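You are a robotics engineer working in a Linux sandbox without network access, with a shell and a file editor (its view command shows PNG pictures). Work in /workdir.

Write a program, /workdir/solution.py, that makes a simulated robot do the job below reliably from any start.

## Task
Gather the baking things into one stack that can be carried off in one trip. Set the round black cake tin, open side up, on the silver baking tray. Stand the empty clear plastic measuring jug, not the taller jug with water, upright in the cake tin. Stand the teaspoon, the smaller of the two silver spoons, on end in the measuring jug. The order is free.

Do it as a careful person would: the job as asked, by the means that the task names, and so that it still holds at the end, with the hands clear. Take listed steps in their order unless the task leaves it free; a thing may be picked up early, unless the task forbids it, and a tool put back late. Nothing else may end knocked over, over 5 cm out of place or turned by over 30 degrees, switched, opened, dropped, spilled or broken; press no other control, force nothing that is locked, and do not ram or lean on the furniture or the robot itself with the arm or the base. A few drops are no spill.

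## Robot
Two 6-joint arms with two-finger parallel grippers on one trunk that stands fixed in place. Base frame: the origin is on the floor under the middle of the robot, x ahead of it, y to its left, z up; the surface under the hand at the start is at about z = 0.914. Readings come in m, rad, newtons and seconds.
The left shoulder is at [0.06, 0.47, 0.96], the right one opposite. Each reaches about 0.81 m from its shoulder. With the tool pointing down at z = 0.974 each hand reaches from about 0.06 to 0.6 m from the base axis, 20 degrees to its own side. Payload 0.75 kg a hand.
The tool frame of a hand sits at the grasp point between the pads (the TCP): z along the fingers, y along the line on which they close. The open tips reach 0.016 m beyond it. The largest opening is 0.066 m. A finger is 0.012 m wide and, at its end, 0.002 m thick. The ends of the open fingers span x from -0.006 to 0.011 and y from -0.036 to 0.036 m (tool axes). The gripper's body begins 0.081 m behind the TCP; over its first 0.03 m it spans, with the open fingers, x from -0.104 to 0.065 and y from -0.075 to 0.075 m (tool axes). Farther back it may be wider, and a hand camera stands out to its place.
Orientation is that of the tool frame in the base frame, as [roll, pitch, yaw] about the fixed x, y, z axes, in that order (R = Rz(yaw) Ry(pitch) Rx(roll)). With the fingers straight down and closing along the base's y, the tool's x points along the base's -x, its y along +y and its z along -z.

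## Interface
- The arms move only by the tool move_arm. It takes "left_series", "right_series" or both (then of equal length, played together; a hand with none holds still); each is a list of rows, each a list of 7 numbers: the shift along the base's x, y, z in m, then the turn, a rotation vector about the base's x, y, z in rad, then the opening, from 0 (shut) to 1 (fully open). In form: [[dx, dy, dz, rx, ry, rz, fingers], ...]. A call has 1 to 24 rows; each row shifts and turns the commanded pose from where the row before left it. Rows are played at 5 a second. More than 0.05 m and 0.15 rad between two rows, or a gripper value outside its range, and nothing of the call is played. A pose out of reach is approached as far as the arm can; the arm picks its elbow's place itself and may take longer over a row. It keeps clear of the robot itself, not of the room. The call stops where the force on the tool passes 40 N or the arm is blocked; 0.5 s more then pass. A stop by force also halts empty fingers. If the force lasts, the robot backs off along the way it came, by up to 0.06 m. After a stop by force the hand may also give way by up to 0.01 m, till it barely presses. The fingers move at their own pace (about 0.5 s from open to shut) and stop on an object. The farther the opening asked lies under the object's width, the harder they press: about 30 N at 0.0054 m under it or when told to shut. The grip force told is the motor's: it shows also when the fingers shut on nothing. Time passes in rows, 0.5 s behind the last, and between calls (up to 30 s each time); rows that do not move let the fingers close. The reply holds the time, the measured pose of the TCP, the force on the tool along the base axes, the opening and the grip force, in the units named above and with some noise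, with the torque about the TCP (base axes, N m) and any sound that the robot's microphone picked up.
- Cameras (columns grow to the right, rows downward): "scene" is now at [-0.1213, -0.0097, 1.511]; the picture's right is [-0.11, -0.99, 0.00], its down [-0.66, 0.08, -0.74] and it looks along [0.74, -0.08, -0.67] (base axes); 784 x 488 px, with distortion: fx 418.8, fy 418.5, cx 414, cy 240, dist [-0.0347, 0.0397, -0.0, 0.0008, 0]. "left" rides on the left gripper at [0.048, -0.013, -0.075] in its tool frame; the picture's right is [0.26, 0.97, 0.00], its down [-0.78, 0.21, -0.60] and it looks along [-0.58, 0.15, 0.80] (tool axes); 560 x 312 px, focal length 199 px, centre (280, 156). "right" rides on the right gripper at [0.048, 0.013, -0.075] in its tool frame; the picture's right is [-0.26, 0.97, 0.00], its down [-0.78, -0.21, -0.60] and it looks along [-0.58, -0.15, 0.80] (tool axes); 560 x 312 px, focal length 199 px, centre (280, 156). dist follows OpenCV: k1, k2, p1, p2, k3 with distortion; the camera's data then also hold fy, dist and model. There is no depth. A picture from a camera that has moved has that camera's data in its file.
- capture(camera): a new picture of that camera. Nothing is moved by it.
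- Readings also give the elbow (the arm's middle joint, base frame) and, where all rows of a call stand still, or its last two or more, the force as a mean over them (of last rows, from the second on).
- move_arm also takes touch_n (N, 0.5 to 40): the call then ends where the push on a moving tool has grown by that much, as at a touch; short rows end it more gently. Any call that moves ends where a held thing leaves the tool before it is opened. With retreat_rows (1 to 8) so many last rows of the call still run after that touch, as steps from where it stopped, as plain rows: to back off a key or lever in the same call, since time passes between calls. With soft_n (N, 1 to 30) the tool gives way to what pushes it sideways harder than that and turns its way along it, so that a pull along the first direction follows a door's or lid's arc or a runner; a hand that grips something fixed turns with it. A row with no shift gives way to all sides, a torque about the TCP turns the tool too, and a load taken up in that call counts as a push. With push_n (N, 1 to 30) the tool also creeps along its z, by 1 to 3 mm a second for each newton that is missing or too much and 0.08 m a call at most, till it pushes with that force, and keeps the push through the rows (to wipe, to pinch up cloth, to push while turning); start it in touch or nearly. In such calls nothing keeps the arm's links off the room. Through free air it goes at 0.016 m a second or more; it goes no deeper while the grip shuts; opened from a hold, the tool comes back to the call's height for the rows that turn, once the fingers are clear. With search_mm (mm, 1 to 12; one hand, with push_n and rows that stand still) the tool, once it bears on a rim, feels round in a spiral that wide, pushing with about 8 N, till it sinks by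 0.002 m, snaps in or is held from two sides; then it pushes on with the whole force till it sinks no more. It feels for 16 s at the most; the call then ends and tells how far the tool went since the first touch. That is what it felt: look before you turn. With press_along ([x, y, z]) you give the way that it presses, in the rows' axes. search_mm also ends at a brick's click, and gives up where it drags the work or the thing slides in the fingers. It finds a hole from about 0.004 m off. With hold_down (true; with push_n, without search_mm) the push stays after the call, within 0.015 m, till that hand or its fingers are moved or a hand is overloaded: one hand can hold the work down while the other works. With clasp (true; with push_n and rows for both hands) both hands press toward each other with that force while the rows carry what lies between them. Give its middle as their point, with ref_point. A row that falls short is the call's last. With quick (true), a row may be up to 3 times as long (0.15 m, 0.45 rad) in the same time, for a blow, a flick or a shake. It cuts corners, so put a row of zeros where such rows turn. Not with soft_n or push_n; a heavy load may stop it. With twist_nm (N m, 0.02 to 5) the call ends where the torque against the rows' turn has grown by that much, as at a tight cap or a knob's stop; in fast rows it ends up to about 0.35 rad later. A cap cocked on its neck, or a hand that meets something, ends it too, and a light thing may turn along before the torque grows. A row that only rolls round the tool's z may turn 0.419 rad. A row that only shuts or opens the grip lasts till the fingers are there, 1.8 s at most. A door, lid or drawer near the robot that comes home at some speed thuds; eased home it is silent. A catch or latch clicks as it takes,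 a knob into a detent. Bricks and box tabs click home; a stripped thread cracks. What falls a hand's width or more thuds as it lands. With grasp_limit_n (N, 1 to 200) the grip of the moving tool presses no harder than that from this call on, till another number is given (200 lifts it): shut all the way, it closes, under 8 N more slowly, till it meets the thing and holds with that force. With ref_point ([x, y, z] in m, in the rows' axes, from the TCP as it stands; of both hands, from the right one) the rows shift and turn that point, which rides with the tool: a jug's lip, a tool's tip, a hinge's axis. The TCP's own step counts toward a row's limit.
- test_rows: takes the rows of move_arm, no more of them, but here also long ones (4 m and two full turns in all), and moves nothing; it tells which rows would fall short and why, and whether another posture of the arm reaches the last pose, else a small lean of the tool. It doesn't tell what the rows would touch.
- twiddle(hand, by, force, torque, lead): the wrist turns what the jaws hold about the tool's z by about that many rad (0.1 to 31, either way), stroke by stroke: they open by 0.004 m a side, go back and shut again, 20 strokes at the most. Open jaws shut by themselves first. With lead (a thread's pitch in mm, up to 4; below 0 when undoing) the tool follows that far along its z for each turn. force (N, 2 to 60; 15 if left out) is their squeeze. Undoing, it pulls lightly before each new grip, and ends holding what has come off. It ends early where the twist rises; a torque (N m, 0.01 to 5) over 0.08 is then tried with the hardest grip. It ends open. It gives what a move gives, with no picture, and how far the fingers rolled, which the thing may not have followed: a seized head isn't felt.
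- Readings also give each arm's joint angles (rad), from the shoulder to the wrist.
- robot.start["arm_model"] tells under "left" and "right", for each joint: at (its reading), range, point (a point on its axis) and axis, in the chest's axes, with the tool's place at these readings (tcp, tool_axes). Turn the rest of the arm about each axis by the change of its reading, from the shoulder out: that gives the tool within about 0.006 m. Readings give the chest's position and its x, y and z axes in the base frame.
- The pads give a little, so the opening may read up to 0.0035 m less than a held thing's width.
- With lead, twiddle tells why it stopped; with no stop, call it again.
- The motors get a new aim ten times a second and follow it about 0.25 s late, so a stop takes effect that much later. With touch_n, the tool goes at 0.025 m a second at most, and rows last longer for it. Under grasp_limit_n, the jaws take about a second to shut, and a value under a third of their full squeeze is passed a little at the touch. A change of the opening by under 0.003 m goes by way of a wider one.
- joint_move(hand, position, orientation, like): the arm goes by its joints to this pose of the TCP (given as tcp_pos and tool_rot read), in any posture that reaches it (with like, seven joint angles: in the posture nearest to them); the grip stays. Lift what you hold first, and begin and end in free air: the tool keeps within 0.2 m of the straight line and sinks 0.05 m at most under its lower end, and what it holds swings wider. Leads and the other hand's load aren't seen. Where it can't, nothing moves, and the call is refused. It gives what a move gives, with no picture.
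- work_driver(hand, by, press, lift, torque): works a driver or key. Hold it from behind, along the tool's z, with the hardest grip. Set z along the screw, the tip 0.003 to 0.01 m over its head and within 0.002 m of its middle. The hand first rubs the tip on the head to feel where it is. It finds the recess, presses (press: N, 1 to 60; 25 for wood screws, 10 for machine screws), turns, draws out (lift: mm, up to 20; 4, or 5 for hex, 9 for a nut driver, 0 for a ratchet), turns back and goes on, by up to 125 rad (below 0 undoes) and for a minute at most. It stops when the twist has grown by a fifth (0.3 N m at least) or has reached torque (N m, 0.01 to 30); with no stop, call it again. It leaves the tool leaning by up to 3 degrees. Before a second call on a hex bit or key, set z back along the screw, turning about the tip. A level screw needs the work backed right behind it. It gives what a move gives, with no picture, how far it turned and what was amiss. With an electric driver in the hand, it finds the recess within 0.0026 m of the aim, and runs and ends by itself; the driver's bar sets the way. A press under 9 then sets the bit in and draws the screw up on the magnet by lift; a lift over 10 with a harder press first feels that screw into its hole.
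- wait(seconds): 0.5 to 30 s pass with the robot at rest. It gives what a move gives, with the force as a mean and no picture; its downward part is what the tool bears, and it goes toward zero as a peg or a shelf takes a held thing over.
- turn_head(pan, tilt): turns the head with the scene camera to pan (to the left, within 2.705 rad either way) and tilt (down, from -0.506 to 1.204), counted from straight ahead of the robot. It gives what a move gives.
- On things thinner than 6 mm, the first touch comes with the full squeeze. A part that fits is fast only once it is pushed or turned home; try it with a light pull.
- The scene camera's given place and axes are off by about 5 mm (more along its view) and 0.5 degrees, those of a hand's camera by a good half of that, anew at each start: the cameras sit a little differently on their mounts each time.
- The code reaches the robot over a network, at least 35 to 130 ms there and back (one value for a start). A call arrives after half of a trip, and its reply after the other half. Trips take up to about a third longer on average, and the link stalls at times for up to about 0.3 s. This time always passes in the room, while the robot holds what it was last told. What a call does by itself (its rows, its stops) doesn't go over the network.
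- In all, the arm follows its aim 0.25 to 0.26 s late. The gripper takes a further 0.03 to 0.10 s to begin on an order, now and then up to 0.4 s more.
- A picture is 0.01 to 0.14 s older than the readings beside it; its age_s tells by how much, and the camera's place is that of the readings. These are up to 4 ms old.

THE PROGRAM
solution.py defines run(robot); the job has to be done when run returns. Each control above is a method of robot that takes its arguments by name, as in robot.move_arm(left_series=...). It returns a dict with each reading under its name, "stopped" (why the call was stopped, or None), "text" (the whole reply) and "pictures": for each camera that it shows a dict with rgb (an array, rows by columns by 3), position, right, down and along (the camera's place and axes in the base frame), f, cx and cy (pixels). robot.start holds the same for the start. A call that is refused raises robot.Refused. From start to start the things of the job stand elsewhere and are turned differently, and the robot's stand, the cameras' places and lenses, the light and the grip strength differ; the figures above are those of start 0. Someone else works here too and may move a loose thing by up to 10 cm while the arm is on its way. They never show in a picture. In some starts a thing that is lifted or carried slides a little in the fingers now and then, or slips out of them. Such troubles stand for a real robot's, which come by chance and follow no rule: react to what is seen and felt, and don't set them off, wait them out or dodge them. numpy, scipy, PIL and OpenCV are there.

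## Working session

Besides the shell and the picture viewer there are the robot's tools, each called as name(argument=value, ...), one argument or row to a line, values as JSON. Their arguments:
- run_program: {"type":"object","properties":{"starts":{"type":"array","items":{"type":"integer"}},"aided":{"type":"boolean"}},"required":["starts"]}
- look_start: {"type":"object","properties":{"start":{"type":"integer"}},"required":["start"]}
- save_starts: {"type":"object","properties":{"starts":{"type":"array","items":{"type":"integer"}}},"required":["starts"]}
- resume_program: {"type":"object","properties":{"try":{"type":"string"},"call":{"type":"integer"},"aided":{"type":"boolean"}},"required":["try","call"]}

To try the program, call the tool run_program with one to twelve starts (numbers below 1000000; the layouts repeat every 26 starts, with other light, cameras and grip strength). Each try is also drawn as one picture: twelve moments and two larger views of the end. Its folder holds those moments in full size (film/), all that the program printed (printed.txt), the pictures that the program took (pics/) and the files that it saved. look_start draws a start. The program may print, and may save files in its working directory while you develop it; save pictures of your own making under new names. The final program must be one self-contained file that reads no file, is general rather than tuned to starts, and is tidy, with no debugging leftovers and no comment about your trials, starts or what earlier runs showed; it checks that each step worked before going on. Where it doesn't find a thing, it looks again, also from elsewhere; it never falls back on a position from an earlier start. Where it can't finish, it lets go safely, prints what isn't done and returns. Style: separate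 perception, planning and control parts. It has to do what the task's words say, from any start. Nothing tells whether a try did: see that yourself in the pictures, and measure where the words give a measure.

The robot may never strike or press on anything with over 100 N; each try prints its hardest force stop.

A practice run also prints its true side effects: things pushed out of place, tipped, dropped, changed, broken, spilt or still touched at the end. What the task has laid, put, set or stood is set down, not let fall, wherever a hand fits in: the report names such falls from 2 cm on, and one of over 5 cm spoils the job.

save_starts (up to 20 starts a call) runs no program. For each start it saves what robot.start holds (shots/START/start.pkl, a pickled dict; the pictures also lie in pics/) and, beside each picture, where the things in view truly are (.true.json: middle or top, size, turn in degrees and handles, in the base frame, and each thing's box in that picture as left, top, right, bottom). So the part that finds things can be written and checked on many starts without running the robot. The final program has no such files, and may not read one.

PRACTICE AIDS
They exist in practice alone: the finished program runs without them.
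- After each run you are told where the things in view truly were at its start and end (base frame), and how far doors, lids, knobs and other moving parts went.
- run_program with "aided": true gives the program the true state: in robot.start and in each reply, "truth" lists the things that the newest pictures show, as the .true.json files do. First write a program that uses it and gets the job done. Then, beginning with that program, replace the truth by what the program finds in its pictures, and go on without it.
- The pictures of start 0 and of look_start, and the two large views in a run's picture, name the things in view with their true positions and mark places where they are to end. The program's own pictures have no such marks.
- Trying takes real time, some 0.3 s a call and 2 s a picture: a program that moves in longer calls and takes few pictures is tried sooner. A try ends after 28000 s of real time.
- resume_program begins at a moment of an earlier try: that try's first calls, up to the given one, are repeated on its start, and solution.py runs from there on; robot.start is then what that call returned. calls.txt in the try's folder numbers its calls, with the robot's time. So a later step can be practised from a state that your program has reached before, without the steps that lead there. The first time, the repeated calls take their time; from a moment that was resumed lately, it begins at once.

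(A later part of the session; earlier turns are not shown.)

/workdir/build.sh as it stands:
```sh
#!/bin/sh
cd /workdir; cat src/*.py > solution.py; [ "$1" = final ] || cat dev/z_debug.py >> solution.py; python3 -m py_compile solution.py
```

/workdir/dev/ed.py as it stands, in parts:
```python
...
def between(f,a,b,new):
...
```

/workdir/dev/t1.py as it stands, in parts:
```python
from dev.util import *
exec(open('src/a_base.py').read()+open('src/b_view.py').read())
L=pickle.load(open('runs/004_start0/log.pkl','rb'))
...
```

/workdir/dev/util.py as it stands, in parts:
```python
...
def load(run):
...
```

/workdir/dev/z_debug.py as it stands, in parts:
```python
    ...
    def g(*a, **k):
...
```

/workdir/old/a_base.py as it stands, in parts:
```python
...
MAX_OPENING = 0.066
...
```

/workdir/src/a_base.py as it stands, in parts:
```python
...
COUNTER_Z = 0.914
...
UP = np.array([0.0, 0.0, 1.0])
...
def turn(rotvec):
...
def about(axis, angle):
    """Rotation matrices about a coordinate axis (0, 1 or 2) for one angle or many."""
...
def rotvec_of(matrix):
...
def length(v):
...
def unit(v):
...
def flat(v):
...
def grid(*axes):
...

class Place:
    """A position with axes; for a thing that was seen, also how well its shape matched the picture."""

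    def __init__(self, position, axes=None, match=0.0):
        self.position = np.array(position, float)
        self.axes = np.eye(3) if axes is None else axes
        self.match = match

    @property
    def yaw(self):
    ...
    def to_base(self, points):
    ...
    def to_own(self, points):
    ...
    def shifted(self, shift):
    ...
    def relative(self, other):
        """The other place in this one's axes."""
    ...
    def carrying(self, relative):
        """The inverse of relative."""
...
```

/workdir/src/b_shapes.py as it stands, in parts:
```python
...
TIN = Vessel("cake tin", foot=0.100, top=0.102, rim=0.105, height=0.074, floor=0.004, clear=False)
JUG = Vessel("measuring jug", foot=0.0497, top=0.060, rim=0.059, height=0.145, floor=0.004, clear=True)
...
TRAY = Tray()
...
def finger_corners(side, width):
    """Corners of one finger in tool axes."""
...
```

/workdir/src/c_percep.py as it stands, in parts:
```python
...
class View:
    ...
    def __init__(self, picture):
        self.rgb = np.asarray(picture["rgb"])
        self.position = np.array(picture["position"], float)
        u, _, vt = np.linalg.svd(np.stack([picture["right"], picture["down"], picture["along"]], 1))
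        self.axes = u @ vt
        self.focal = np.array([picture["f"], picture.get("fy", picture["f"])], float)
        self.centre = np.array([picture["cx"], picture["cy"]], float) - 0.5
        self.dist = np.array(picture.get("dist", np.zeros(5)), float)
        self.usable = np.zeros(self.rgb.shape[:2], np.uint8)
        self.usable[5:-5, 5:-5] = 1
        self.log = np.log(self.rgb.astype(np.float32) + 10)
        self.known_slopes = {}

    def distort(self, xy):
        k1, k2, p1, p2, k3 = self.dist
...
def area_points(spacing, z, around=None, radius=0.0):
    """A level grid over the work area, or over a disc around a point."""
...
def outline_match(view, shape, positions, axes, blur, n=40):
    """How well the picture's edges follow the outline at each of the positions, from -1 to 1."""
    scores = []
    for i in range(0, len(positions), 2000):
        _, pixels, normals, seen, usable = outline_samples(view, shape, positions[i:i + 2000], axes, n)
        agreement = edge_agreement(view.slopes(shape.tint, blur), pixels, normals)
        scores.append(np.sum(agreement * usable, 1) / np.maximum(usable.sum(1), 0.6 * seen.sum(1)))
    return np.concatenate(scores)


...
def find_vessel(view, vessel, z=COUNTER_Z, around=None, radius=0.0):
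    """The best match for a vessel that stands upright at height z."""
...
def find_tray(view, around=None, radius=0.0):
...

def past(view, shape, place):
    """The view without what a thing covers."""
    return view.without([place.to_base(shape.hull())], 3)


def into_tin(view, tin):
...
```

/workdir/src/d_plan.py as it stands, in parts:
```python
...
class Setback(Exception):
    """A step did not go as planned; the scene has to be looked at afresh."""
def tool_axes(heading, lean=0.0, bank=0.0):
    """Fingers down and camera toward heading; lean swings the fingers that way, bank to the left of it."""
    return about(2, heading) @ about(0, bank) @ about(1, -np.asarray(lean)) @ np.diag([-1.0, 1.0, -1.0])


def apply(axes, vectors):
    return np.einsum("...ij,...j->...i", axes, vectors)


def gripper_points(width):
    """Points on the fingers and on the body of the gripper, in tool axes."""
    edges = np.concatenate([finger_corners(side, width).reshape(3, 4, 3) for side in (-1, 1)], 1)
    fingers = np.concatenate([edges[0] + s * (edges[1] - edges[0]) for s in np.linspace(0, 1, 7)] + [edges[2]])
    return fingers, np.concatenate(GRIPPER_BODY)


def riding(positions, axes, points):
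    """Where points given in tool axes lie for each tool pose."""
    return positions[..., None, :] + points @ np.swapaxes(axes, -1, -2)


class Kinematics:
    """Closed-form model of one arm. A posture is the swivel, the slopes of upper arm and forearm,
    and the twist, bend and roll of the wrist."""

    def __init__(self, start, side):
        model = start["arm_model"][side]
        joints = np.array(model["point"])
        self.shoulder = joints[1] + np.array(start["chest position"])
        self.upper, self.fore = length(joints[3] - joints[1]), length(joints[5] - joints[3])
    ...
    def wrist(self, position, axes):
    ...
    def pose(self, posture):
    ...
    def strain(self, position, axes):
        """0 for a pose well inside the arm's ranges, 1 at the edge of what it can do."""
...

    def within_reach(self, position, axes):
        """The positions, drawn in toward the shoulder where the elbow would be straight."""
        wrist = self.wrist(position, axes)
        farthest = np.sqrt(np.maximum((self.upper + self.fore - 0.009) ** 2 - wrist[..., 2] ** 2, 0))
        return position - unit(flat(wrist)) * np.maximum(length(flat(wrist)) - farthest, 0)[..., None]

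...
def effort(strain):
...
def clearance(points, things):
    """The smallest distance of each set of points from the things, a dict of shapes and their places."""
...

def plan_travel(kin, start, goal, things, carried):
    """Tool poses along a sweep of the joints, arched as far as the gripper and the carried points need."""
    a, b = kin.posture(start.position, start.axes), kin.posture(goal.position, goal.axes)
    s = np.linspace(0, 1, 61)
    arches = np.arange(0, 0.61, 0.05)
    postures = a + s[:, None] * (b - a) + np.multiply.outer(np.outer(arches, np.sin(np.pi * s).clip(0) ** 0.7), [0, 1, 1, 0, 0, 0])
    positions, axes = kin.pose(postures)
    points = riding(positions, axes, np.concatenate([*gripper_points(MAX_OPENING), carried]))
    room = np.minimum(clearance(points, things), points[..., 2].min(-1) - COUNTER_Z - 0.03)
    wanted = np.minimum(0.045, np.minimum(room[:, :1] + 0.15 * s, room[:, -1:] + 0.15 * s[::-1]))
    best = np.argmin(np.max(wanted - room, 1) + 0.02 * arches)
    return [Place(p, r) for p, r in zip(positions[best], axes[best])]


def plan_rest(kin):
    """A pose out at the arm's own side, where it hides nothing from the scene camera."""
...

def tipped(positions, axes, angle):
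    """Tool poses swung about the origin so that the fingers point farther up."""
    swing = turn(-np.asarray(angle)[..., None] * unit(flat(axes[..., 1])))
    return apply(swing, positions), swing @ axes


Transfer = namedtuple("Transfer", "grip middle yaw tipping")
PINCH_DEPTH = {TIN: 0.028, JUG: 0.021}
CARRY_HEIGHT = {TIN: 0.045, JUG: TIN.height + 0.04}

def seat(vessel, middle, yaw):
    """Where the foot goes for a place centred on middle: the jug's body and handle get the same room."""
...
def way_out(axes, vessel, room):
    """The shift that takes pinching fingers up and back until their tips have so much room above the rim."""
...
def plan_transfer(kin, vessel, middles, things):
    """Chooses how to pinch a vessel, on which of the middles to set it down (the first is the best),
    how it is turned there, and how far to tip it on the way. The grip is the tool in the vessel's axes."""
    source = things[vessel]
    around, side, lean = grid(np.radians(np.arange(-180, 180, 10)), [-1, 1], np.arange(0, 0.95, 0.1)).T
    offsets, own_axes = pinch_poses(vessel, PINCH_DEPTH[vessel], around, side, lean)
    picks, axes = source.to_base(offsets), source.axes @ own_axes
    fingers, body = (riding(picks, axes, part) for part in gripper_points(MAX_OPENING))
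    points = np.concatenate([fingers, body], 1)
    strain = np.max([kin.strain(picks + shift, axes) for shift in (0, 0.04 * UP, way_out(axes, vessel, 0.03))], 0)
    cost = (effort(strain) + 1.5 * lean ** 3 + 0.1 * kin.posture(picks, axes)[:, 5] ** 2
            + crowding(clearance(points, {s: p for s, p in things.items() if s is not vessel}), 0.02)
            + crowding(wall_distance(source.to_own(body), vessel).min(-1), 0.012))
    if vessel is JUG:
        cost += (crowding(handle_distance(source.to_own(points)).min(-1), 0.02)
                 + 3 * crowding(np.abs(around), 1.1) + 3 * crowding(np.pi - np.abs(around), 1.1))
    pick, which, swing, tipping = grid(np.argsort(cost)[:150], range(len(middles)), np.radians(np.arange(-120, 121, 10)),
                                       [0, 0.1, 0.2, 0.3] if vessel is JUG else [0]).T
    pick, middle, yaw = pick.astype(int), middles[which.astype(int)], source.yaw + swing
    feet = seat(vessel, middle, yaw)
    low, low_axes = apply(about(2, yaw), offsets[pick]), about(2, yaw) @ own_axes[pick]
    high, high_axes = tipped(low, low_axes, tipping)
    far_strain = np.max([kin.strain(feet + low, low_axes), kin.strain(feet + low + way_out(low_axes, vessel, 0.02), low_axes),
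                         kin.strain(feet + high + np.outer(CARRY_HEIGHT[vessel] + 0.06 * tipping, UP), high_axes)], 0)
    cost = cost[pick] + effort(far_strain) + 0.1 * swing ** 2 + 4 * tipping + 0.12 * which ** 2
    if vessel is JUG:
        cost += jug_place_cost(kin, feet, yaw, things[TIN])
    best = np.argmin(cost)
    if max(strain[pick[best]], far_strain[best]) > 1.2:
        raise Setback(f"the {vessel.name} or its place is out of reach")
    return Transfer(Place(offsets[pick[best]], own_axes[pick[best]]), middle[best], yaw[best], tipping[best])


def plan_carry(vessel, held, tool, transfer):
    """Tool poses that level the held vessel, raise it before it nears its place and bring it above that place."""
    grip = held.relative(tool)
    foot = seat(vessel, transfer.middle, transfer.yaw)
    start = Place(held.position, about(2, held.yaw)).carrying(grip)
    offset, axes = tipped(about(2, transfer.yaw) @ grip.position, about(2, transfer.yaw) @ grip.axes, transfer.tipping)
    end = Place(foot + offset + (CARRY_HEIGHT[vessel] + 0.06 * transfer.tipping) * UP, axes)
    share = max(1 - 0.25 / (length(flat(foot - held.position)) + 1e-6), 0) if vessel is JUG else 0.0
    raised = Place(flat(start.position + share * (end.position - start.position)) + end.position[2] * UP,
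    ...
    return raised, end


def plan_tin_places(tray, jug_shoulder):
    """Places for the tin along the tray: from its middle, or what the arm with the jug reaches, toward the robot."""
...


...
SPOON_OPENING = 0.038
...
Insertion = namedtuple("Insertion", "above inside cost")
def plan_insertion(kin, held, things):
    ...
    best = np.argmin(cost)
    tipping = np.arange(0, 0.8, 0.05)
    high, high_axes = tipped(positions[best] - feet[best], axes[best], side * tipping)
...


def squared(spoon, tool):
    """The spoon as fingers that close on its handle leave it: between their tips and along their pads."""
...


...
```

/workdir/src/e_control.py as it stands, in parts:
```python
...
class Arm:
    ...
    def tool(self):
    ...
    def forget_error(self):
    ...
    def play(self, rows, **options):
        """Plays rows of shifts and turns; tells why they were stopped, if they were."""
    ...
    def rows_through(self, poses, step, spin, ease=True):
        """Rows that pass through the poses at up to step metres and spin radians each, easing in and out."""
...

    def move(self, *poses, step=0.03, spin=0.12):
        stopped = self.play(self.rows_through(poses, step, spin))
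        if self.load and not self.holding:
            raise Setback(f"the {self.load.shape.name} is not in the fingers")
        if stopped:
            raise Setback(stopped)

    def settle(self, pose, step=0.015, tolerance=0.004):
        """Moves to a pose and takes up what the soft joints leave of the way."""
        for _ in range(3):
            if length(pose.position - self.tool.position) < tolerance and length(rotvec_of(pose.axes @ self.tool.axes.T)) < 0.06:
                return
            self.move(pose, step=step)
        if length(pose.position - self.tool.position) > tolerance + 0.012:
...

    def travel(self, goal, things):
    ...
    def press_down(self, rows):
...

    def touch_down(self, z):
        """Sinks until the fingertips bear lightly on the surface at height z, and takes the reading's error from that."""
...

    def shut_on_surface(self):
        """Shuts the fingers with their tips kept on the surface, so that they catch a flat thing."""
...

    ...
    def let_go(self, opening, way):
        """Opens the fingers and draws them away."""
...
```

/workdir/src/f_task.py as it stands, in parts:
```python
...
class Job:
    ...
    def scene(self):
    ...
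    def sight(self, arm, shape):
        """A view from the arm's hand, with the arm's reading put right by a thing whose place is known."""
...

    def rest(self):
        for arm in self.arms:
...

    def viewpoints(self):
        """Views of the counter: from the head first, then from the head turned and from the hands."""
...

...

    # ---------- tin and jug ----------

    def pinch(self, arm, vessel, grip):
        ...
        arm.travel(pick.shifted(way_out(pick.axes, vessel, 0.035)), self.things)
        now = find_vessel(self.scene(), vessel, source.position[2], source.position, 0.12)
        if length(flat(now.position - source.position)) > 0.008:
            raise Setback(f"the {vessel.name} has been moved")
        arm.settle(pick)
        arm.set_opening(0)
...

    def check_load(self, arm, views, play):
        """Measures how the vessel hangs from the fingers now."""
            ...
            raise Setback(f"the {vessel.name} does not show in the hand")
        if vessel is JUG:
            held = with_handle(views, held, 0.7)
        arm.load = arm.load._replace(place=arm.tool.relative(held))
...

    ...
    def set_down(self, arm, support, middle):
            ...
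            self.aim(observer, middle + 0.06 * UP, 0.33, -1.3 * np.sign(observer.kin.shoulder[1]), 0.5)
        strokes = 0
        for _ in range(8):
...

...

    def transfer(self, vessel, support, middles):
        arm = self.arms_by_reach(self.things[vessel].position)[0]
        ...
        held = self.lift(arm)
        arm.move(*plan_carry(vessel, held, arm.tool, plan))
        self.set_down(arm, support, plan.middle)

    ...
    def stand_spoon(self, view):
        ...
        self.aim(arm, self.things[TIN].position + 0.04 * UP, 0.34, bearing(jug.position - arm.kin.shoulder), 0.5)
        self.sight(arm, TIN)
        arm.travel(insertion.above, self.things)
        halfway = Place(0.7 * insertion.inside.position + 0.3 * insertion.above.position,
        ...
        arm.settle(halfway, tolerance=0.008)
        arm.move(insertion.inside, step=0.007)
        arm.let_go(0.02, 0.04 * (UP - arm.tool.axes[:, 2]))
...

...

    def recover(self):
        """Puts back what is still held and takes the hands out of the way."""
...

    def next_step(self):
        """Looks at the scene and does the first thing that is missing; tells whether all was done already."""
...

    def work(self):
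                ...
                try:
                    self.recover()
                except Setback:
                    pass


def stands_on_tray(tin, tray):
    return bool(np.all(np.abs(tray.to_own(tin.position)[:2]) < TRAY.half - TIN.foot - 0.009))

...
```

View /workdir/dev/v.png

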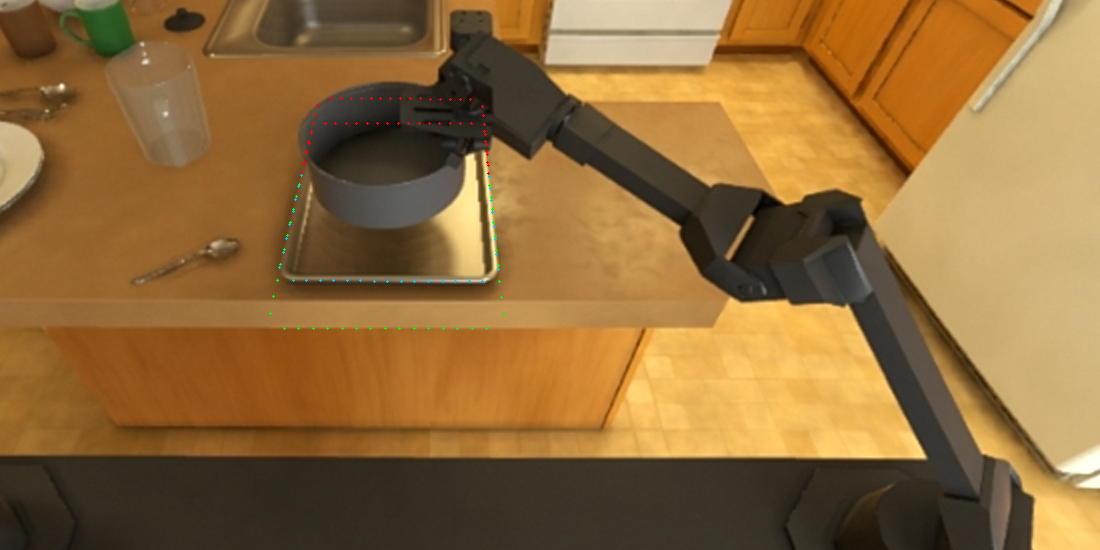

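```bash
cd /workdir && python3 - <<'EOF'
from dev.ed import *
# geometry / planning
between('d_plan.py','def apply(','def gripper_points','')
between('d_plan.py','def riding(','class Kinematics','')
sub('a_base.py','class Place:','''def apply(axes, vectors):
    return np.einsum("...ij,...j->...i", axes, vectors)


def riding(positions, axes, points):
    """Where points, given in own axes, lie for each of some positions and axes."""
    return positions[..., None, :] + points @ np.swapaxes(axes, -1, -2)


class Place:''')
sub('d_plan.py','"""Fingers down and camera toward heading; lean','"""Fingers down and camera facing heading; lean')
between('d_plan.py','def tipped(','PINCH_DEPTH =','''def raised(kin, positions, axes, feet, height, radius, tipping):
    """Tool poses raised with what they carry, and swung about its feet toward the shoulder, which shortens the reach."""
    tipping = np.asarray(tipping)[..., None]
    swing = turn(tipping * np.cross(UP, unit(flat(kin.shoulder - feet))))
    return feet + apply(swing, positions - feet) + (height + radius * np.sin(tipping)) * UP, swing @ axes


def plan_hover(kin, low, foot, height, radius):
    """The pose that holds a thing height above where low stands it, tipped no more than the reach calls for."""
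    tipping = np.arange(0, 0.8, 0.025)
    positions, axes = raised(kin, low.position, low.axes, foot, height, radius, tipping)
    best = np.argmin(effort(kin.strain(positions, axes)) + 4 * tipping + 10 * tipping ** 2)
    return Place(positions[best], axes[best])


Transfer = namedtuple("Transfer", "grip middle yaw")
''')
sub('d_plan.py','CARRY_HEIGHT = {TIN: 0.045, JUG: TIN.height + 0.04}','CARRY_HEIGHT = {TIN: TRAY.height + 0.025, JUG: TIN.height + 0.04}')
sub('d_plan.py','''(the first is the best),
    how it is turned there, and how far to tip it on the way. The''','''(the first is the best)
    and how it is turned there. The''')
between('d_plan.py','    pick, which, swing, tipping = grid','    pick, middle, yaw =','''    pick, which, swing = grid(np.argsort(cost)[:150], range(len(middles)), np.radians(np.arange(-120, 121, 10))).T
''')
between('d_plan.py','    low, low_axes = apply(about','    if vessel is JUG:\n        cost += jug_place_cost','''    low, low_axes = feet + apply(about(2, yaw), offsets[pick]), about(2, yaw) @ own_axes[pick]
    far_strain = np.max([kin.strain(low, low_axes), kin.strain(low + way_out(low_axes, vessel, 0.02), low_axes),
                         kin.strain(*raised(kin, low, low_axes, feet, CARRY_HEIGHT[vessel], vessel.foot, 0.2))], 0)
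    cost = cost[pick] + effort(far_strain) + 0.1 * swing ** 2 + 0.12 * which ** 2
''')
sub('d_plan.py','middle[best], yaw[best], tipping[best])','middle[best], yaw[best])')
between('d_plan.py','def plan_carry(','def plan_tin_places','''def between(start, end, share):
    """The pose that lies a share of the way from start to end."""
    return Place(start.position + share * (end.position - start.position),
                 turn(share * rotvec_of(end.axes @ start.axes.T)) @ start.axes)


def plan_carry(kin, vessel, held, tool, transfer):
    """Tool poses that level the held vessel, raise it before it nears its place and bring it above that place."""
    grip = held.relative(tool)
    foot = seat(vessel, transfer.middle, transfer.yaw)
    start = Place(held.position, about(2, held.yaw)).carrying(grip)
    low = Place(foot, about(2, transfer.yaw)).carrying(grip)
    midway = between(start, low, max(1 - 0.25 / (length(flat(foot - held.position)) + 1e-6), 0) if vessel is JUG else 0.0)
    midway.position[2] = low.position[2] + CARRY_HEIGHT[vessel]
    return midway, plan_hover(kin, low, foot, CARRY_HEIGHT[vessel], vessel.foot)


def stands_on_tray(tin, tray):
    return bool(np.all(np.abs(tray.to_own(tin.position)[:2]) < TRAY.half - TIN.foot - 0.005))


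def stands_in_tin(jug, tin):
    return length(flat(jug.position - tin.position)) < 0.055


''')
between('d_plan.py','    tipping = np.arange(0, 0.8, 0.05)','def squared','''    inside = Place(positions[best], axes[best])
    return Insertion(plan_hover(kin, inside, feet[best], JUG.height + 0.036 - gap[best], 0.0), inside, cost[best])


''')
sub('d_plan.py','def plan_travel(','''def fingers_hemmed_in(tool, width, things):
    fingers = tool.to_base(gripper_points(width)[0])
    return min(clearance(fingers, things), fingers[:, 2].min() - COUNTER_Z - 0.015) < 0.01


def plan_travel(''')
sub('d_plan.py','''    def within_reach(''','''    def stretched(self, tool):
        return length(self.wrist(tool.position, tool.axes)) > self.upper + self.fore - 0.05

    def within_reach(''')
between('f_task.py','def stands_on_tray','def run','')
# control
between('e_control.py','    def move(self','    def settle','''    def move(self, *poses, step=0.03, spin=0.12):
        for _ in range(2):
            stopped = self.play(self.rows_through(poses, step, spin))
            if self.load and not self.holding:
                raise Setback(f"the {self.load.shape.name} is not in the fingers")
            if not stopped:
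                return
            if not self.kin.stretched(self.reading):  # at a stretch, the joints' friction alone reads as a large force
                break
            poses = poses[np.argmin([length(pose.position - self.tool.position) for pose in poses]):]
        raise Setback(stopped)

''')
between('e_control.py','    def touch_down','    def shut_on_surface','''    def sink(self, rows):
        """Goes down until the tool, or what it holds, bears lightly on something."""
        self.press_down(rows)
        for _ in range(5):
            before = self.reading.position[2]
            self.press_down(4)
            if before - self.reading.position[2] < 0.0012:
                return
        raise Setback(f"the {self.side} hand met nothing on its way down")

    def touch_down(self, z):
        """Sets the fingertips on the surface at height z, and takes the reading's error from that."""
        self.sink(10)
        lowest = min(self.tool.to_base(finger_corners(side, self.width))[:, 2].min() for side in (-1, 1))
        self.shift_error = self.shift_error + (lowest - z) * UP

''')
# perception
sub('c_percep.py','''        self.known_slopes = {}
''','''        self.known_slopes = {}
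        self.least_share = 0.6  # an outline of which less is usable matches less well
''')
sub('c_percep.py','0.6 * seen.sum(1)','view.least_share * seen.sum(1)')
sub('c_percep.py','def past(view','''def find_again(view, shape, known):
    """Where a standing thing is now: its known place, unless another one nearby matches clearly better."""
    view = copy.copy(view)
    view.least_share = 0.3
    near = find_tray(view, known.position, 0.12) if shape is TRAY else find_vessel(view, shape, known.position[2], known.position, 0.12)
    same = outline_match(view, shape, area_points(0.0015, known.position[2], known.position, 0.005), known.axes, 1.0, 100).max()
    if near.match < max(same + 0.1, 0.5) or length(flat(near.position - known.position)) < 0.007:
        return known
    return near.shifted((known.position - near.position) * UP)


def past(view''')
# task
between('f_task.py','    def rest(self)','    def viewpoints','')
between('f_task.py','        now = find_vessel(self.scene(), vessel','        arm.settle(pick)','''        self.check_unmoved(vessel)
''')
sub('f_task.py','''    # ---------- tin and jug ----------''','''    def check_unmoved(self, shape):
        if find_again(self.scene(), shape, self.things[shape]) is not self.things[shape]:
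            raise Setback(f"the {shape.name} has been moved")

    # ---------- tin and jug ----------''')
between('f_task.py','        strokes = 0','    def transfer','''        for _ in range(7):
            views = [self.scene()]
            self.things[support] = find_again(past(views[0], vessel, arm.tool.carrying(arm.load.place)), support, self.things[support])
            if vessel is JUG:
                views = [into_tin(view, self.things[TIN]) for view in views + [self.sight(observer, TIN)] if view]
            held = self.check_load(arm, views, 0.01)
            target = Place(seat(vessel, self.things[support].to_base(spot), held.yaw), about(2, held.yaw))
            low, gap = target.carrying(held.relative(arm.tool)), held.position[2] - target.position[2]
            hover = plan_hover(arm.kin, low, target.position, min(gap, support.height + 0.015), vessel.foot)
            if gap > support.height + 0.005 and length(flat(target.position - held.position)) > 0.014:
                arm.move(hover, step=0.015)
            elif gap > 0.035:
                arm.move(hover, low.shifted(0.018 * UP), step=0.012)
            else:
                arm.move(low.shifted(0.004 * UP), step=0.006)
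                arm.sink(4)
                if arm.tool.position[2] > low.position[2] + 0.015:
                    break
                self.things[vessel] = target
                arm.let_go(0.05, way_out(arm.tool.axes, vessel, 0.04))
                return
        raise Setback(f"the {vessel.name} did not come to stand")

''')
sub('f_task.py','plan_carry(vessel, held','plan_carry(arm.kin, vessel, held')
between('f_task.py','        self.sight(arm, TIN)\n        arm.travel(insertion','        arm.move(insertion.inside','''        if not self.sight(arm, TIN):
            self.check_unmoved(TIN)
        arm.travel(insertion.above, self.things)
        arm.settle(between(insertion.inside, insertion.above, 0.3), tolerance=0.008)
''')
between('f_task.py','    def recover(self)','    def next_step','''    def put_back(self, arm):
        shape, place, source = arm.load
        back = source.carrying(place.relative(Place(np.zeros(3))))
        if length(flat(back.position - arm.tool.position)) > 0.05:
            held = arm.tool.to_base(arm.carried)
            foot = held[np.argmin(held[:, 2])]
            rise = max(COUNTER_Z + CARRY_HEIGHT.get(shape, JUG.height + 0.045) - foot[2], 0.005)
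            arm.move(plan_hover(arm.kin, arm.tool, foot, rise, 0.03), step=0.015)
            arm.travel(back.shifted(0.04 * UP), {s: p for s, p in self.things.items() if s is not shape})
        arm.settle(back.shifted(0.012 * UP), tolerance=0.008)
        arm.sink(8)

    def rest(self):
        """Puts back what is still held and takes the hands out of the way."""
        for arm in self.arms:
            if arm.load and arm.holding:
                self.put_back(arm)
            if arm.load or fingers_hemmed_in(arm.tool, arm.width, self.things):
                arm.let_go(max(arm.opening, SPOON_OPENING), way_out(arm.tool.axes, TIN, 0.03))
            arm.forget_error()
            goal = plan_rest(arm.kin)
            if length(goal.position - arm.tool.position) > 0.05:
                arm.opening = MAX_OPENING
                arm.travel(goal, self.things)

''')
sub('f_task.py','''                try:
                    self.recover()
                except Setback:
                    pass''','''                pass''')
EOF
./build.sh; cat dev/t8.py; python3 -m dev.t8 2>&1 | tail -30 | cut -c1-170
```

```text
from dev.util import *
import time
from multiprocessing import Pool
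globals().update(source())
st=pickle.load(open('shots/0/start.pkl','rb')); KL,KR=Kinematics(st,'left'),Kinematics(st,'right')
def layout(s):
    T={}
    for c in ('scene','left','right'):
        for t in json.load(open(f'shots/{s}/pics/000_{c}.true.json'))['things']: T[t['name'] if 'centre' in t else 'jb']=t
    return {n:Place(flat(np.array(t.get('centre',t.get('top'))))+.914*UP,about(2,np.radians(t['yaw']))) for n,t in T.items()}
def one(s):
    P=layout(s)
    if 'jb' not in P: return f'{s} -'
    th={TIN:P['cake tin'],TRAY:P['baking tray'],JUG:P['jb']}; o=[]; t0=time.time()
    try:
        for v,K in ((TIN,KR),(JUG,KL)):
            p=plan_transfer(K,v,plan_tin_places(th[TRAY],KL.shoulder) if v is TIN else plan_jug_places(th[TIN],KL.shoulder),th)
            pk=th[v].carrying(p.grip); e=plan_carry(v,th[v],pk,p)[1]
            o.append(f"lean {np.pi-p.grip.tilt:.1f} s {K.strain(pk.position,pk.axes):.1f}/{K.strain(e.position,e.axes):.1f} "+(f"sh {length(flat(p.middle-th[TRAY].position))*1e3:.0f}" if v is TIN else f"at {np.degrees(bearing(p.grip.position)):.0f} tip {p.tipping} sh {length(flat(p.middle-th[TIN].position))*1e3:.0f}"))
            th[v]=Place(seat(v,p.middle,p.yaw),about(2,p.yaw))
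        g=P['teaspoon'].carrying(plan_spoon_grip(KL,P['teaspoon'],th)); h=g.relative(P['teaspoon']); o.append(f"sp {(np.pi-g.tilt)*np.sign(h.axes[0,0]):.1f} s {KL.strain(g.position,g.axes):.1f}")
        hi,lo,c=plan_insertion(KL,h,th); f=th[JUG].to_own(lo.carrying(h).to_base([.07,0,.008]))
        o.append(f"ins {np.pi-lo.tilt:.2f}/{np.pi-hi.tilt:.2f} gap {f[2]*1e3-4:.0f} r {length(flat(f))*1e3:.0f} s {KL.strain(lo.position,lo.axes):.1f}/{KL.strain(hi.position,hi.axes):.1f} room {wall_distance(th[JUG].to_own(lo.to_base(np.concatenate(gripper_points(.014)))),JUG).min()*1e3:.0f} c {c:.1f}")
    except Setback as e: o.append(str(e))
    return f"{s} {' | '.join(o)}"
if __name__=='__main__': print('\n'.join(Pool(2).map(one,range(26))))
multiprocessing.pool.RemoteTraceback: 
"""
Traceback (most recent call last):
  File "/workdir/dev/t8.py", line 18, in one
    pk=th[v].carrying(p.grip); e=plan_carry(v,th[v],pk,p)[1]
                                 ~~~~~~~~~~^^^^^^^^^^^^^^
TypeError: plan_carry() missing 1 required positional argument: 'transfer'
"""

The above exception was the direct cause of the following exception:

Traceback (most recent call last):
  File "/workdir/dev/t8.py", line 26, in <module>
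    if __name__=='__main__': print('\n'.join(Pool(2).map(one,range(26))))
                                             ~~~~~~~~~~~^^^^^^^^^^^^^^^
TypeError: plan_carry() missing 1 required positional argument: 'transfer'
```

```bash
cd /workdir && grep -c "plan_hover" src/*.py && python3 - <<'EOF'
from dev.ed import *
sub('dev/t8.py','e=plan_carry(v,th[v],pk,p)[1]','m,e=plan_carry(K,v,th[v],pk,p); tp=e.carrying(p.grip.relative(Place(np.zeros(3)))).tilt')
sub('dev/t8.py','/{K.strain(e.position,e.axes):.1f} "','/{K.strain(m.position,m.axes):.1f}/{K.strain(e.position,e.axes):.1f} tip {tp:.2f} "')
sub('dev/t8.py',' tip {p.tipping}','')
EOF
OMP_NUM_THREADS=1 python3 -m dev.t8 2>&1 | tail -30 | cut -c1-190
```

```text
src/a_base.py:0
src/b_shapes.py:0
src/c_percep.py:0
src/d_plan.py:3
src/e_control.py:0
src/f_task.py:2
0 lean 0.3 s 0.0/0.0/0.1 tip 0.00 sh 15 | lean 0.7 s 0.1/1.1/0.4 tip 0.13 at -128 sh 0 | sp 0.6 s 0.0 | ins 0.83/1.06 gap 5 r 7 s 0.0/0.5 room 8 c 1.1
1 lean 0.5 s 0.0/0.0/0.4 tip 0.10 sh 45 | lean 0.3 s 0.0/0.0/0.4 tip 0.13 at 107 sh 0 | sp 0.6 s 0.0 | ins 0.69/0.84 gap 9 r 7 s 0.0/0.5 room 9 c 0.8
2 lean 0.4 s 0.0/0.0/0.5 tip 0.05 sh 30 | lean 0.4 s 0.0/0.3/0.5 tip 0.13 at -66 sh 0 | sp 0.6 s 0.0 | ins 0.69/0.89 gap 9 r 7 s 0.0/0.5 room 9 c 0.8
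3 lean 0.4 s 0.0/0.0/0.5 tip 0.07 sh 41 | lean 0.6 s 0.0/0.9/0.4 tip 0.13 at -126 sh 0 | sp 0.5 s 0.2 | ins 0.65/0.93 gap 13 r 21 s 0.2/0.6 room 8 c 2.8
4 lean 0.4 s 0.0/0.0/0.4 tip 0.08 sh 45 | lean 0.6 s 0.0/0.5/0.4 tip 0.03 at 74 sh 0 | sp 0.6 s 0.0 | ins 0.69/0.87 gap 9 r 7 s 0.0/0.4 room 9 c 0.8
5 lean 0.5 s 0.0/0.0/0.4 tip 0.07 sh 47 | lean 0.5 s 0.0/0.2/0.4 tip 0.10 at 95 sh 0 | sp 0.5 s 0.0 | ins 0.65/0.88 gap 18 r 21 s 0.0/0.6 room 7 c 4.4
6 lean 0.4 s 0.0/0.0/0.4 tip 0.07 sh 41 | lean 0.6 s 0.0/1.2/0.4 tip 0.13 at -106 sh 0 | sp 0.6 s 0.0 | ins 0.69/0.97 gap 9 r 7 s 0.2/0.6 room 9 c 0.9
7 lean 0.4 s 0.0/0.0/0.4 tip 0.00 sh 47 | lean 0.6 s 0.0/0.4/0.5 tip 0.10 at -64 sh 0 | sp 0.6 s 0.0 | ins 0.69/0.94 gap 9 r 7 s 0.0/0.6 room 9 c 0.8
8 lean 0.5 s 0.0/0.0/0.5 tip 0.10 sh 60 | lean 0.7 s 0.0/0.5/0.4 tip 0.13 at -128 sh 0 | sp 0.6 s 0.0 | ins 0.76/1.01 gap 9 r 0 s 0.1/0.6 room 8 c 1.1
9 lean 0.4 s 0.0/0.0/0.4 tip 0.07 sh 41 | lean 0.6 s 0.0/0.0/0.5 tip 0.10 at -126 sh 0 | sp 0.6 s 0.0 | ins 0.69/0.97 gap 9 r 7 s 0.1/0.5 room 9 c 0.8
10 lean 0.4 s 0.0/0.0/0.5 tip 0.05 sh 30 | lean 0.3 s 0.0/0.8/0.4 tip 0.05 at -93 sh 0 | sp 0.6 s 0.0 | ins 0.69/0.77 gap 9 r 7 s 0.0/0.5 room 9 c 0.8
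11 lean 0.4 s 0.0/0.0/0.4 tip 0.07 sh 41 | lean 0.6 s 0.0/0.0/0.5 tip 0.10 at -126 sh 0 | sp 0.6 s 0.0 | ins 0.69/0.94 gap 9 r 7 s 0.0/0.6 room 9 c 0.8
12 lean 0.5 s 0.0/0.0/0.5 tip 0.10 sh 45 | lean 0.4 s 0.0/0.0/0.5 tip 0.10 at -104 sh 0 | sp -0.5 s 0.0 | ins 0.72/0.89 gap 18 r 14 s 0.0/0.5 room 8 c 3.7
13 lean 0.2 s 0.0/0.0/0.0 tip 0.00 sh 58 | lean 0.7 s 0.0/0.1/0.4 tip 0.15 at 128 sh 8 | sp 0.6 s 0.0 | ins 0.83/1.06 gap 5 r 7 s 0.0/0.5 room 8 c 1.1
14 lean 0.4 s 0.0/0.0/0.4 tip 0.00 sh 15 | lean 0.8 s 0.1/0.4/0.3 tip 0.03 at 130 sh 0 | sp 0.6 s 0.0 | ins 0.69/0.99 gap 9 r 7 s 0.3/0.5 room 9 c 0.9
15 lean 0.3 s 0.0/0.0/0.1 tip 0.00 sh 0 | lean 0.8 s 0.0/0.4/0.4 tip 0.07 at -130 sh 0 | sp 0.6 s 0.0 | ins 0.69/0.97 gap 9 r 7 s 0.2/0.6 room 9 c 0.9
16 lean 0.4 s 0.0/0.0/0.4 tip 0.08 sh 41 | lean 0.5 s 0.0/0.0/0.5 tip 0.10 at -55 sh 0 | sp 0.6 s 0.0 | ins 0.69/0.92 gap 9 r 7 s 0.0/0.5 room 9 c 0.8
17 -
18 lean 0.3 s 0.0/0.0/0.0 tip 0.00 sh 15 | lean 0.6 s 0.0/0.0/0.5 tip 0.10 at 54 sh 0 | sp 0.6 s 0.2 | ins 0.62/0.95 gap 9 r 14 s 0.4/0.5 room 9 c 1.5
19 lean 0.4 s 0.0/0.0/0.4 tip 0.07 sh 41 | lean 0.6 s 0.0/0.6/0.5 tip 0.10 at -126 sh 0 | sp 0.6 s 0.0 | ins 0.63/0.92 gap 18 r 14 s 0.4/0.6 room 8 c 4.0
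20 lean 0.1 s 0.0/0.0/0.0 tip 0.00 sh 41 | lean 0.8 s 0.0/0.3/0.4 tip 0.10 at 130 sh 8 | sp 0.6 s 0.0 | ins 0.76/1.01 gap 9 r 0 s 0.1/0.6 room 8 c 1.1
21 lean 0.1 s 0.0/0.0/0.0 tip 0.00 sh 61 | lean 0.8 s 0.4/0.9/0.5 tip 0.18 at -110 sh 8 | sp 0.6 s 0.0 | ins 0.95/1.10 gap 5 r 7 s 0.0/0.4 room -1 c 274.2
22 lean 0.2 s 0.0/0.0/0.0 tip 0.00 sh 61 | lean 0.8 s 0.5/1.0/0.6 tip 0.23 at -140 sh 16 | sp 0.5 s 0.0 | ins 0.86/1.19 gap 9 r 0 s 0.6/0.5 room 8 c 2.1
23 lean 0.3 s 0.0/0.0/0.0 tip 0.00 sh 15 | lean 0.8 s 0.1/1.0/0.4 tip 0.13 at -120 sh 0 | sp 0.6 s 0.0 | ins 0.76/1.04 gap 9 r 0 s 0.2/0.5 room 8 c 1.1
24 lean 0.1 s 0.0/0.0/0.0 tip 0.00 sh 61 | lean 0.8 s 0.0/0.4/0.4 tip 0.18 at 130 sh 8 | sp 0.6 s 0.0 | ins 0.83/1.11 gap 5 r 7 s 0.3/0.6 room 8 c 1.2
25 -
```

```bash
cd /workdir && python3 - <<'EOF'
from dev.ed import *
between('d_plan.py','    grip = held.relative(tool)\n    foot = seat','def stands_on_tray','''    end = Place(seat(vessel, transfer.middle, transfer.yaw), about(2, transfer.yaw))
    start = Place(flat(held.position) + end.position * UP, about(2, held.yaw))
    midway = between(start, end, max(1 - 0.25 / (length(end.position - start.position) + 1e-6), 0) if vessel is JUG else 0.0)
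    return [plan_hover(kin, place.carrying(held.relative(tool)), place.position, CARRY_HEIGHT[vessel], vessel.foot)
            for place in (midway, end)]


''')
sub('dev/t8.py',"h=g.relative(P['teaspoon'])","h=g.relative(squared(P['teaspoon'],g))")
EOF
OMP_NUM_THREADS=1 python3 -m dev.t8 2>&1 | cut -d'|' -f2 | cut -c12-36 | tr '\n' ';'; ./build.sh
```

```text
 0.1/0.5/0.4 tip 0.13 at ; 0.0/0.0/0.4 tip 0.13 at ; 0.0/0.3/0.5 tip 0.13 at ; 0.0/0.4/0.4 tip 0.13 at ; 0.0/0.4/0.4 tip 0.03 at ; 0.0/0.2/0.4 tip 0.10 at ; 0.0/0.4/0.4 tip 0.13 at ; 0.0/0.3/0.5 tip 0.10 at ; 0.0/0.3/0.4 tip 0.13 at ; 0.0/0.0/0.5 tip 0.10 at ; 0.0/0.4/0.4 tip 0.05 at ; 0.0/0.0/0.5 tip 0.10 at ; 0.0/0.0/0.5 tip 0.10 at ; 0.0/0.0/0.4 tip 0.15 at ; 0.1/0.4/0.3 tip 0.03 at ; 0.0/0.4/0.4 tip 0.07 at ; 0.0/0.0/0.5 tip 0.10 at ;; 0.0/0.0/0.5 tip 0.10 at ; 0.0/0.4/0.5 tip 0.10 at ; 0.0/0.3/0.4 tip 0.10 at ; 0.4/0.4/0.5 tip 0.18 at ; 0.5/0.4/0.6 tip 0.23 at ; 0.1/0.5/0.4 tip 0.13 at ; 0.0/0.3/0.4 tip 0.18 at ;;
```

run_program(
  starts=[8,24,10,11,13,14,15,16,17,18,19,20],
  aided=true,
)

```text
start 8: the program ran to its end; ended at 136 s after 74 calls; force stops 0; side effects: none; picture: runs/015_start8/film.png
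truly, at the start (base frame, m): cake tin middle [0.56, -0.288, 0.951], turned -17.0 degrees; baking tray middle [0.55, 0.05, 0.923], turned 0.0 degrees; measuring jug middle [0.626, 0.387, 0.986], turned -155.0 degrees; teaspoon middle [0.395, 0.311, 0.921], turned -63.0 degrees; measuring jug top [0.639, 0.393, 0.918], turned -155.0 degrees
truly, at the end (base frame, m): cake tin middle [0.489, 0.051, 0.955], turned -20.0 degrees; baking tray middle [0.55, 0.05, 0.923], turned 0.0 degrees; measuring jug middle [0.498, 0.058, 0.994], turned -142.0 degrees; teaspoon middle [0.529, 0.045, 0.992], turned 130.0 degrees; measuring jug top [0.509, 0.067, 0.926], turned -142.0 degrees; dinner plate middle [0.53, 0.695, 0.933], turned -73.0 degrees; dinner plate middle [0.53, 0.695, 0.926], turned -90.0 degrees

start 24: the program ran to its end; ended at 135 s after 75 calls; force stops 0; side effects: none; picture: runs/015_start24/film.png
truly, at the start (base frame, m): cake tin middle [0.427, -0.395, 0.951], turned 144.0 degrees; baking tray middle [0.5, -0.05, 0.923], turned 0.0 degrees; measuring jug middle [0.624, 0.283, 0.986], turned 102.0 degrees; teaspoon middle [0.32, 0.3, 0.921], turned 72.0 degrees; measuring jug top [0.627, 0.269, 0.918], turned 102.0 degrees
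truly, at the end (base frame, m): cake tin middle [0.434, -0.042, 0.955], turned 144.0 degrees; baking tray middle [0.5, -0.05, 0.923], turned 0.0 degrees; measuring jug middle [0.438, -0.037, 0.994], turned 63.0 degrees; teaspoon middle [0.465, -0.06, 0.994], turned 176.0 degrees; measuring jug top [0.431, -0.05, 0.926], turned 63.0 degrees; dinner plate middle [0.48, 0.595, 0.933], turned -73.0 degrees; dinner plate middle [0.48, 0.595, 0.926], turned -90.0 degrees

start 10: the program ran to its end; ended at 143 s after 81 calls; force stops 0; side effects: none; picture: runs/015_start10/film.png
truly, at the start (base frame, m): cake tin middle [0.346, -0.209, 0.951], turned -151.0 degrees; baking tray middle [0.41, 0.097, 0.923], turned 1.0 degrees; measuring jug middle [0.528, 0.331, 0.986], turned 180.0 degrees; teaspoon middle [0.348, 0.384, 0.921], turned -160.0 degrees; measuring jug top [0.543, 0.331, 0.918], turned 180.0 degrees
truly, at the end (base frame, m): cake tin middle [0.383, 0.1, 0.955], turned -164.0 degrees; baking tray middle [0.41, 0.097, 0.923], turned 1.0 degrees; measuring jug middle [0.395, 0.104, 0.994], turned -167.0 degrees; teaspoon middle [0.433, 0.09, 0.992], turned 139.0 degrees; measuring jug top [0.409, 0.108, 0.926], turned -167.0 degrees; dinner plate middle [0.43, 0.745, 0.933], turned -73.0 degrees; dinner plate middle [0.43, 0.745, 0.926], turned -90.0 degrees

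start 11: the program ran to its end; ended at 131 s after 72 calls; force stops 0; side effects: none; picture: runs/015_start11/film.png
truly, at the start (base frame, m): cake tin middle [0.575, -0.274, 0.951], turned 60.0 degrees; baking tray middle [0.5, 0.05, 0.923], turned 0.0 degrees; measuring jug middle [0.509, 0.365, 0.986], turned -146.0 degrees; teaspoon middle [0.314, 0.281, 0.921], turned -112.0 degrees; measuring jug top [0.521, 0.373, 0.918], turned -146.0 degrees
truly, at the end (base frame, m): cake tin middle [0.449, 0.052, 0.955], turned 49.0 degrees; baking tray middle [0.5, 0.05, 0.923], turned 0.0 degrees; measuring jug middle [0.458, 0.056, 0.994], turned -156.0 degrees; teaspoon middle [0.483, 0.047, 0.989], turned 146.0 degrees; measuring jug top [0.471, 0.062, 0.926], turned -156.0 degrees; dinner plate middle [0.48, 0.695, 0.933], turned -73.0 degrees; dinner plate middle [0.48, 0.695, 0.926], turned -90.0 degrees

start 13: the program ran to its end; ended at 155 s after 88 calls; force stops 0; side effects: none; picture: runs/015_start13/film.png
truly, at the start (base frame, m): cake tin middle [0.51, -0.339, 0.951], turned 115.0 degrees; baking tray middle [0.488, -0.008, 0.923], turned -167.0 degrees; measuring jug middle [0.58, 0.318, 0.986], turned 104.0 degrees; teaspoon middle [0.353, 0.252, 0.921], turned -149.0 degrees; measuring jug top [0.583, 0.304, 0.918], turned 104.0 degrees
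truly, at the end (base frame, m): cake tin middle [0.426, -0.021, 0.955], turned 106.0 degrees; baking tray middle [0.488, -0.008, 0.923], turned -167.0 degrees; measuring jug middle [0.421, -0.026, 0.994], turned 36.0 degrees; teaspoon middle [0.429, -0.056, 0.992], turned 137.0 degrees; measuring jug top [0.409, -0.034, 0.926], turned 36.0 degrees; dinner plate middle [0.43, 0.645, 0.933], turned -73.0 degrees; dinner plate middle [0.43, 0.645, 0.926], turned -90.0 degrees

start 14: the program ran to its end; ended at 157 s after 84 calls; force stops 0; side effects: none; picture: runs/015_start14/film.png
truly, at the start (base frame, m): cake tin middle [0.453, -0.311, 0.951], turned 36.0 degrees; baking tray middle [0.462, 0.03, 0.923], turned -9.0 degrees; measuring jug middle [0.676, 0.347, 0.986], turned 124.0 degrees; teaspoon middle [0.393, 0.343, 0.921], turned 22.0 degrees; measuring jug top [0.684, 0.335, 0.918], turned 124.0 degrees
truly, at the end (base frame, m): cake tin middle [0.446, 0.033, 0.955], turned 24.0 degrees; baking tray middle [0.462, 0.03, 0.923], turned -9.0 degrees; measuring jug middle [0.446, 0.026, 0.994], turned 74.0 degrees; teaspoon middle [0.454, -0.005, 0.989], turned 131.0 degrees; measuring jug top [0.442, 0.012, 0.926], turned 74.0 degrees; dinner plate middle [0.48, 0.695, 0.933], turned -73.0 degrees; dinner plate middle [0.48, 0.695, 0.926], turned -90.0 degrees

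start 15: the program ran to its end; ended at 171 s after 95 calls; force stops 0; side effects: none; picture: runs/015_start15/film.png
truly, at the start (base frame, m): cake tin middle [0.437, -0.297, 0.951], turned 98.0 degrees; baking tray middle [0.427, 0.006, 0.923], turned -178.0 degrees; measuring jug middle [0.639, 0.305, 0.986], turned -164.0 degrees; teaspoon middle [0.333, 0.329, 0.921], turned 30.0 degrees; measuring jug top [0.653, 0.309, 0.918], turned -164.0 degrees
truly, at the end (base frame, m): cake tin middle [0.417, 0.007, 0.955], turned 89.0 degrees; baking tray middle [0.427, 0.006, 0.923], turned -178.0 degrees; measuring jug middle [0.427, 0.013, 0.994], turned -136.0 degrees; teaspoon middle [0.458, 0.004, 0.992], turned 134.0 degrees; measuring jug top [0.437, 0.023, 0.926], turned -136.0 degrees; dinner plate middle [0.48, 0.645, 0.933], turned -73.0 degrees; dinner plate middle [0.48, 0.645, 0.926], turned -90.0 degrees

start 16: the program ran to its end; ended at 138 s after 74 calls; force stops 0; side effects: none; picture: runs/015_start16/film.png
truly, at the start (base frame, m): cake tin middle [0.435, -0.271, 0.951], turned 48.0 degrees; baking tray middle [0.5, 0.05, 0.923], turned 0.0 degrees; measuring jug middle [0.525, 0.382, 0.986], turned -106.0 degrees; teaspoon middle [0.331, 0.327, 0.921], turned -58.0 degrees; measuring jug top [0.529, 0.396, 0.918], turned -106.0 degrees
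truly, at the end (base frame, m): cake tin middle [0.452, 0.053, 0.955], turned 38.0 degrees; baking tray middle [0.5, 0.05, 0.923], turned 0.0 degrees; measuring jug middle [0.456, 0.062, 0.994], turned -104.0 degrees; teaspoon middle [0.475, 0.055, 0.991], turned 134.0 degrees; measuring jug top [0.459, 0.076, 0.926], turned -104.0 degrees; dinner plate middle [0.48, 0.695, 0.933], turned -73.0 degrees; dinner plate middle [0.48, 0.695, 0.926], turned -90.0 degrees

start 17: the program ran to its end; ended at 205 s after 91 calls; force stops 0; side effects: none; picture: runs/015_start17/film.png
truly, at the start (base frame, m): cake tin middle [0.443, -0.305, 0.951], turned 104.0 degrees; baking tray middle [0.5, 0.05, 0.923], turned 0.0 degrees; measuring jug middle [0.601, 0.385, 0.986], turned 34.0 degrees; teaspoon middle [0.358, 0.302, 0.921], turned 128.0 degrees
truly, at the end (base frame, m): cake tin middle [0.453, 0.052, 0.955], turned 93.0 degrees; baking tray middle [0.5, 0.05, 0.923], turned 0.0 degrees; measuring jug middle [0.448, 0.051, 0.994], turned 14.0 degrees; teaspoon middle [0.358, 0.302, 0.921], turned 128.0 degrees; measuring jug top [0.434, 0.048, 0.926], turned 14.0 degrees; dinner plate middle [0.48, 0.695, 0.933], turned -73.0 degrees; dinner plate middle [0.48, 0.695, 0.926], turned -90.0 degrees

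start 18: the program ran to its end; ended at 185 s after 94 calls; force stops 0; side effects: none; picture: runs/015_start18/film.png
truly, at the start (base frame, m): cake tin middle [0.542, -0.323, 0.951], turned 105.0 degrees; baking tray middle [0.45, 0.0, 0.923], turned 0.0 degrees; measuring jug middle [0.53, 0.316, 0.986], turned 55.0 degrees; teaspoon middle [0.312, 0.207, 0.921], turned -43.0 degrees; measuring jug top [0.522, 0.304, 0.918], turned 55.0 degrees
truly, at the end (base frame, m): cake tin middle [0.422, 0.001, 0.955], turned 94.0 degrees; baking tray middle [0.45, 0.0, 0.923], turned 0.0 degrees; measuring jug middle [0.416, 0.0, 0.994], turned -3.0 degrees; teaspoon middle [0.413, -0.018, 0.989], turned 123.0 degrees; measuring jug top [0.401, 0.001, 0.926], turned -3.0 degrees; dinner plate middle [0.43, 0.645, 0.933], turned -73.0 degrees; dinner plate middle [0.43, 0.645, 0.926], turned -90.0 degrees

start 19: the program ran to its end; ended at 143 s after 81 calls; force stops 0; side effects: none; picture: runs/015_start19/film.png
truly, at the start (base frame, m): cake tin middle [0.563, -0.308, 0.951], turned 130.0 degrees; baking tray middle [0.5, 0.05, 0.923], turned 0.0 degrees; measuring jug middle [0.529, 0.289, 0.986], turned 180.0 degrees; teaspoon middle [0.316, 0.36, 0.921], turned 79.0 degrees; measuring jug top [0.544, 0.289, 0.918], turned 180.0 degrees
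truly, at the end (base frame, m): cake tin middle [0.446, 0.051, 0.955], turned 120.0 degrees; baking tray middle [0.5, 0.05, 0.923], turned 0.0 degrees; measuring jug middle [0.456, 0.053, 0.994], turned -155.0 degrees; teaspoon middle [0.5, 0.052, 0.992], turned 139.0 degrees; measuring jug top [0.47, 0.06, 0.926], turned -155.0 degrees; dinner plate middle [0.48, 0.695, 0.933], turned -73.0 degrees; dinner plate middle [0.48, 0.695, 0.926], turned -90.0 degrees

start 20: the program ran to its end; ended at 175 s after 90 calls; force stops 0; side effects: none; picture: runs/015_start20/film.png
truly, at the start (base frame, m): cake tin middle [0.457, -0.341, 0.951], turned 64.0 degrees; baking tray middle [0.449, -0.025, 0.923], turned -173.0 degrees; measuring jug middle [0.617, 0.261, 0.986], turned 130.0 degrees; teaspoon middle [0.341, 0.321, 0.921], turned -4.0 degrees; measuring jug top [0.626, 0.25, 0.918], turned 130.0 degrees
truly, at the end (base frame, m): cake tin middle [0.403, -0.03, 0.955], turned 64.0 degrees; baking tray middle [0.449, -0.025, 0.923], turned -173.0 degrees; measuring jug middle [0.397, -0.038, 0.994], turned 43.0 degrees; teaspoon middle [0.386, -0.066, 0.975], turned 26.0 degrees; measuring jug top [0.386, -0.048, 0.926], turned 43.0 degrees; dinner plate middle [0.43, 0.645, 0.933], turned -73.0 degrees; dinner plate middle [0.43, 0.645, 0.926], turned -90.0 degrees
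```

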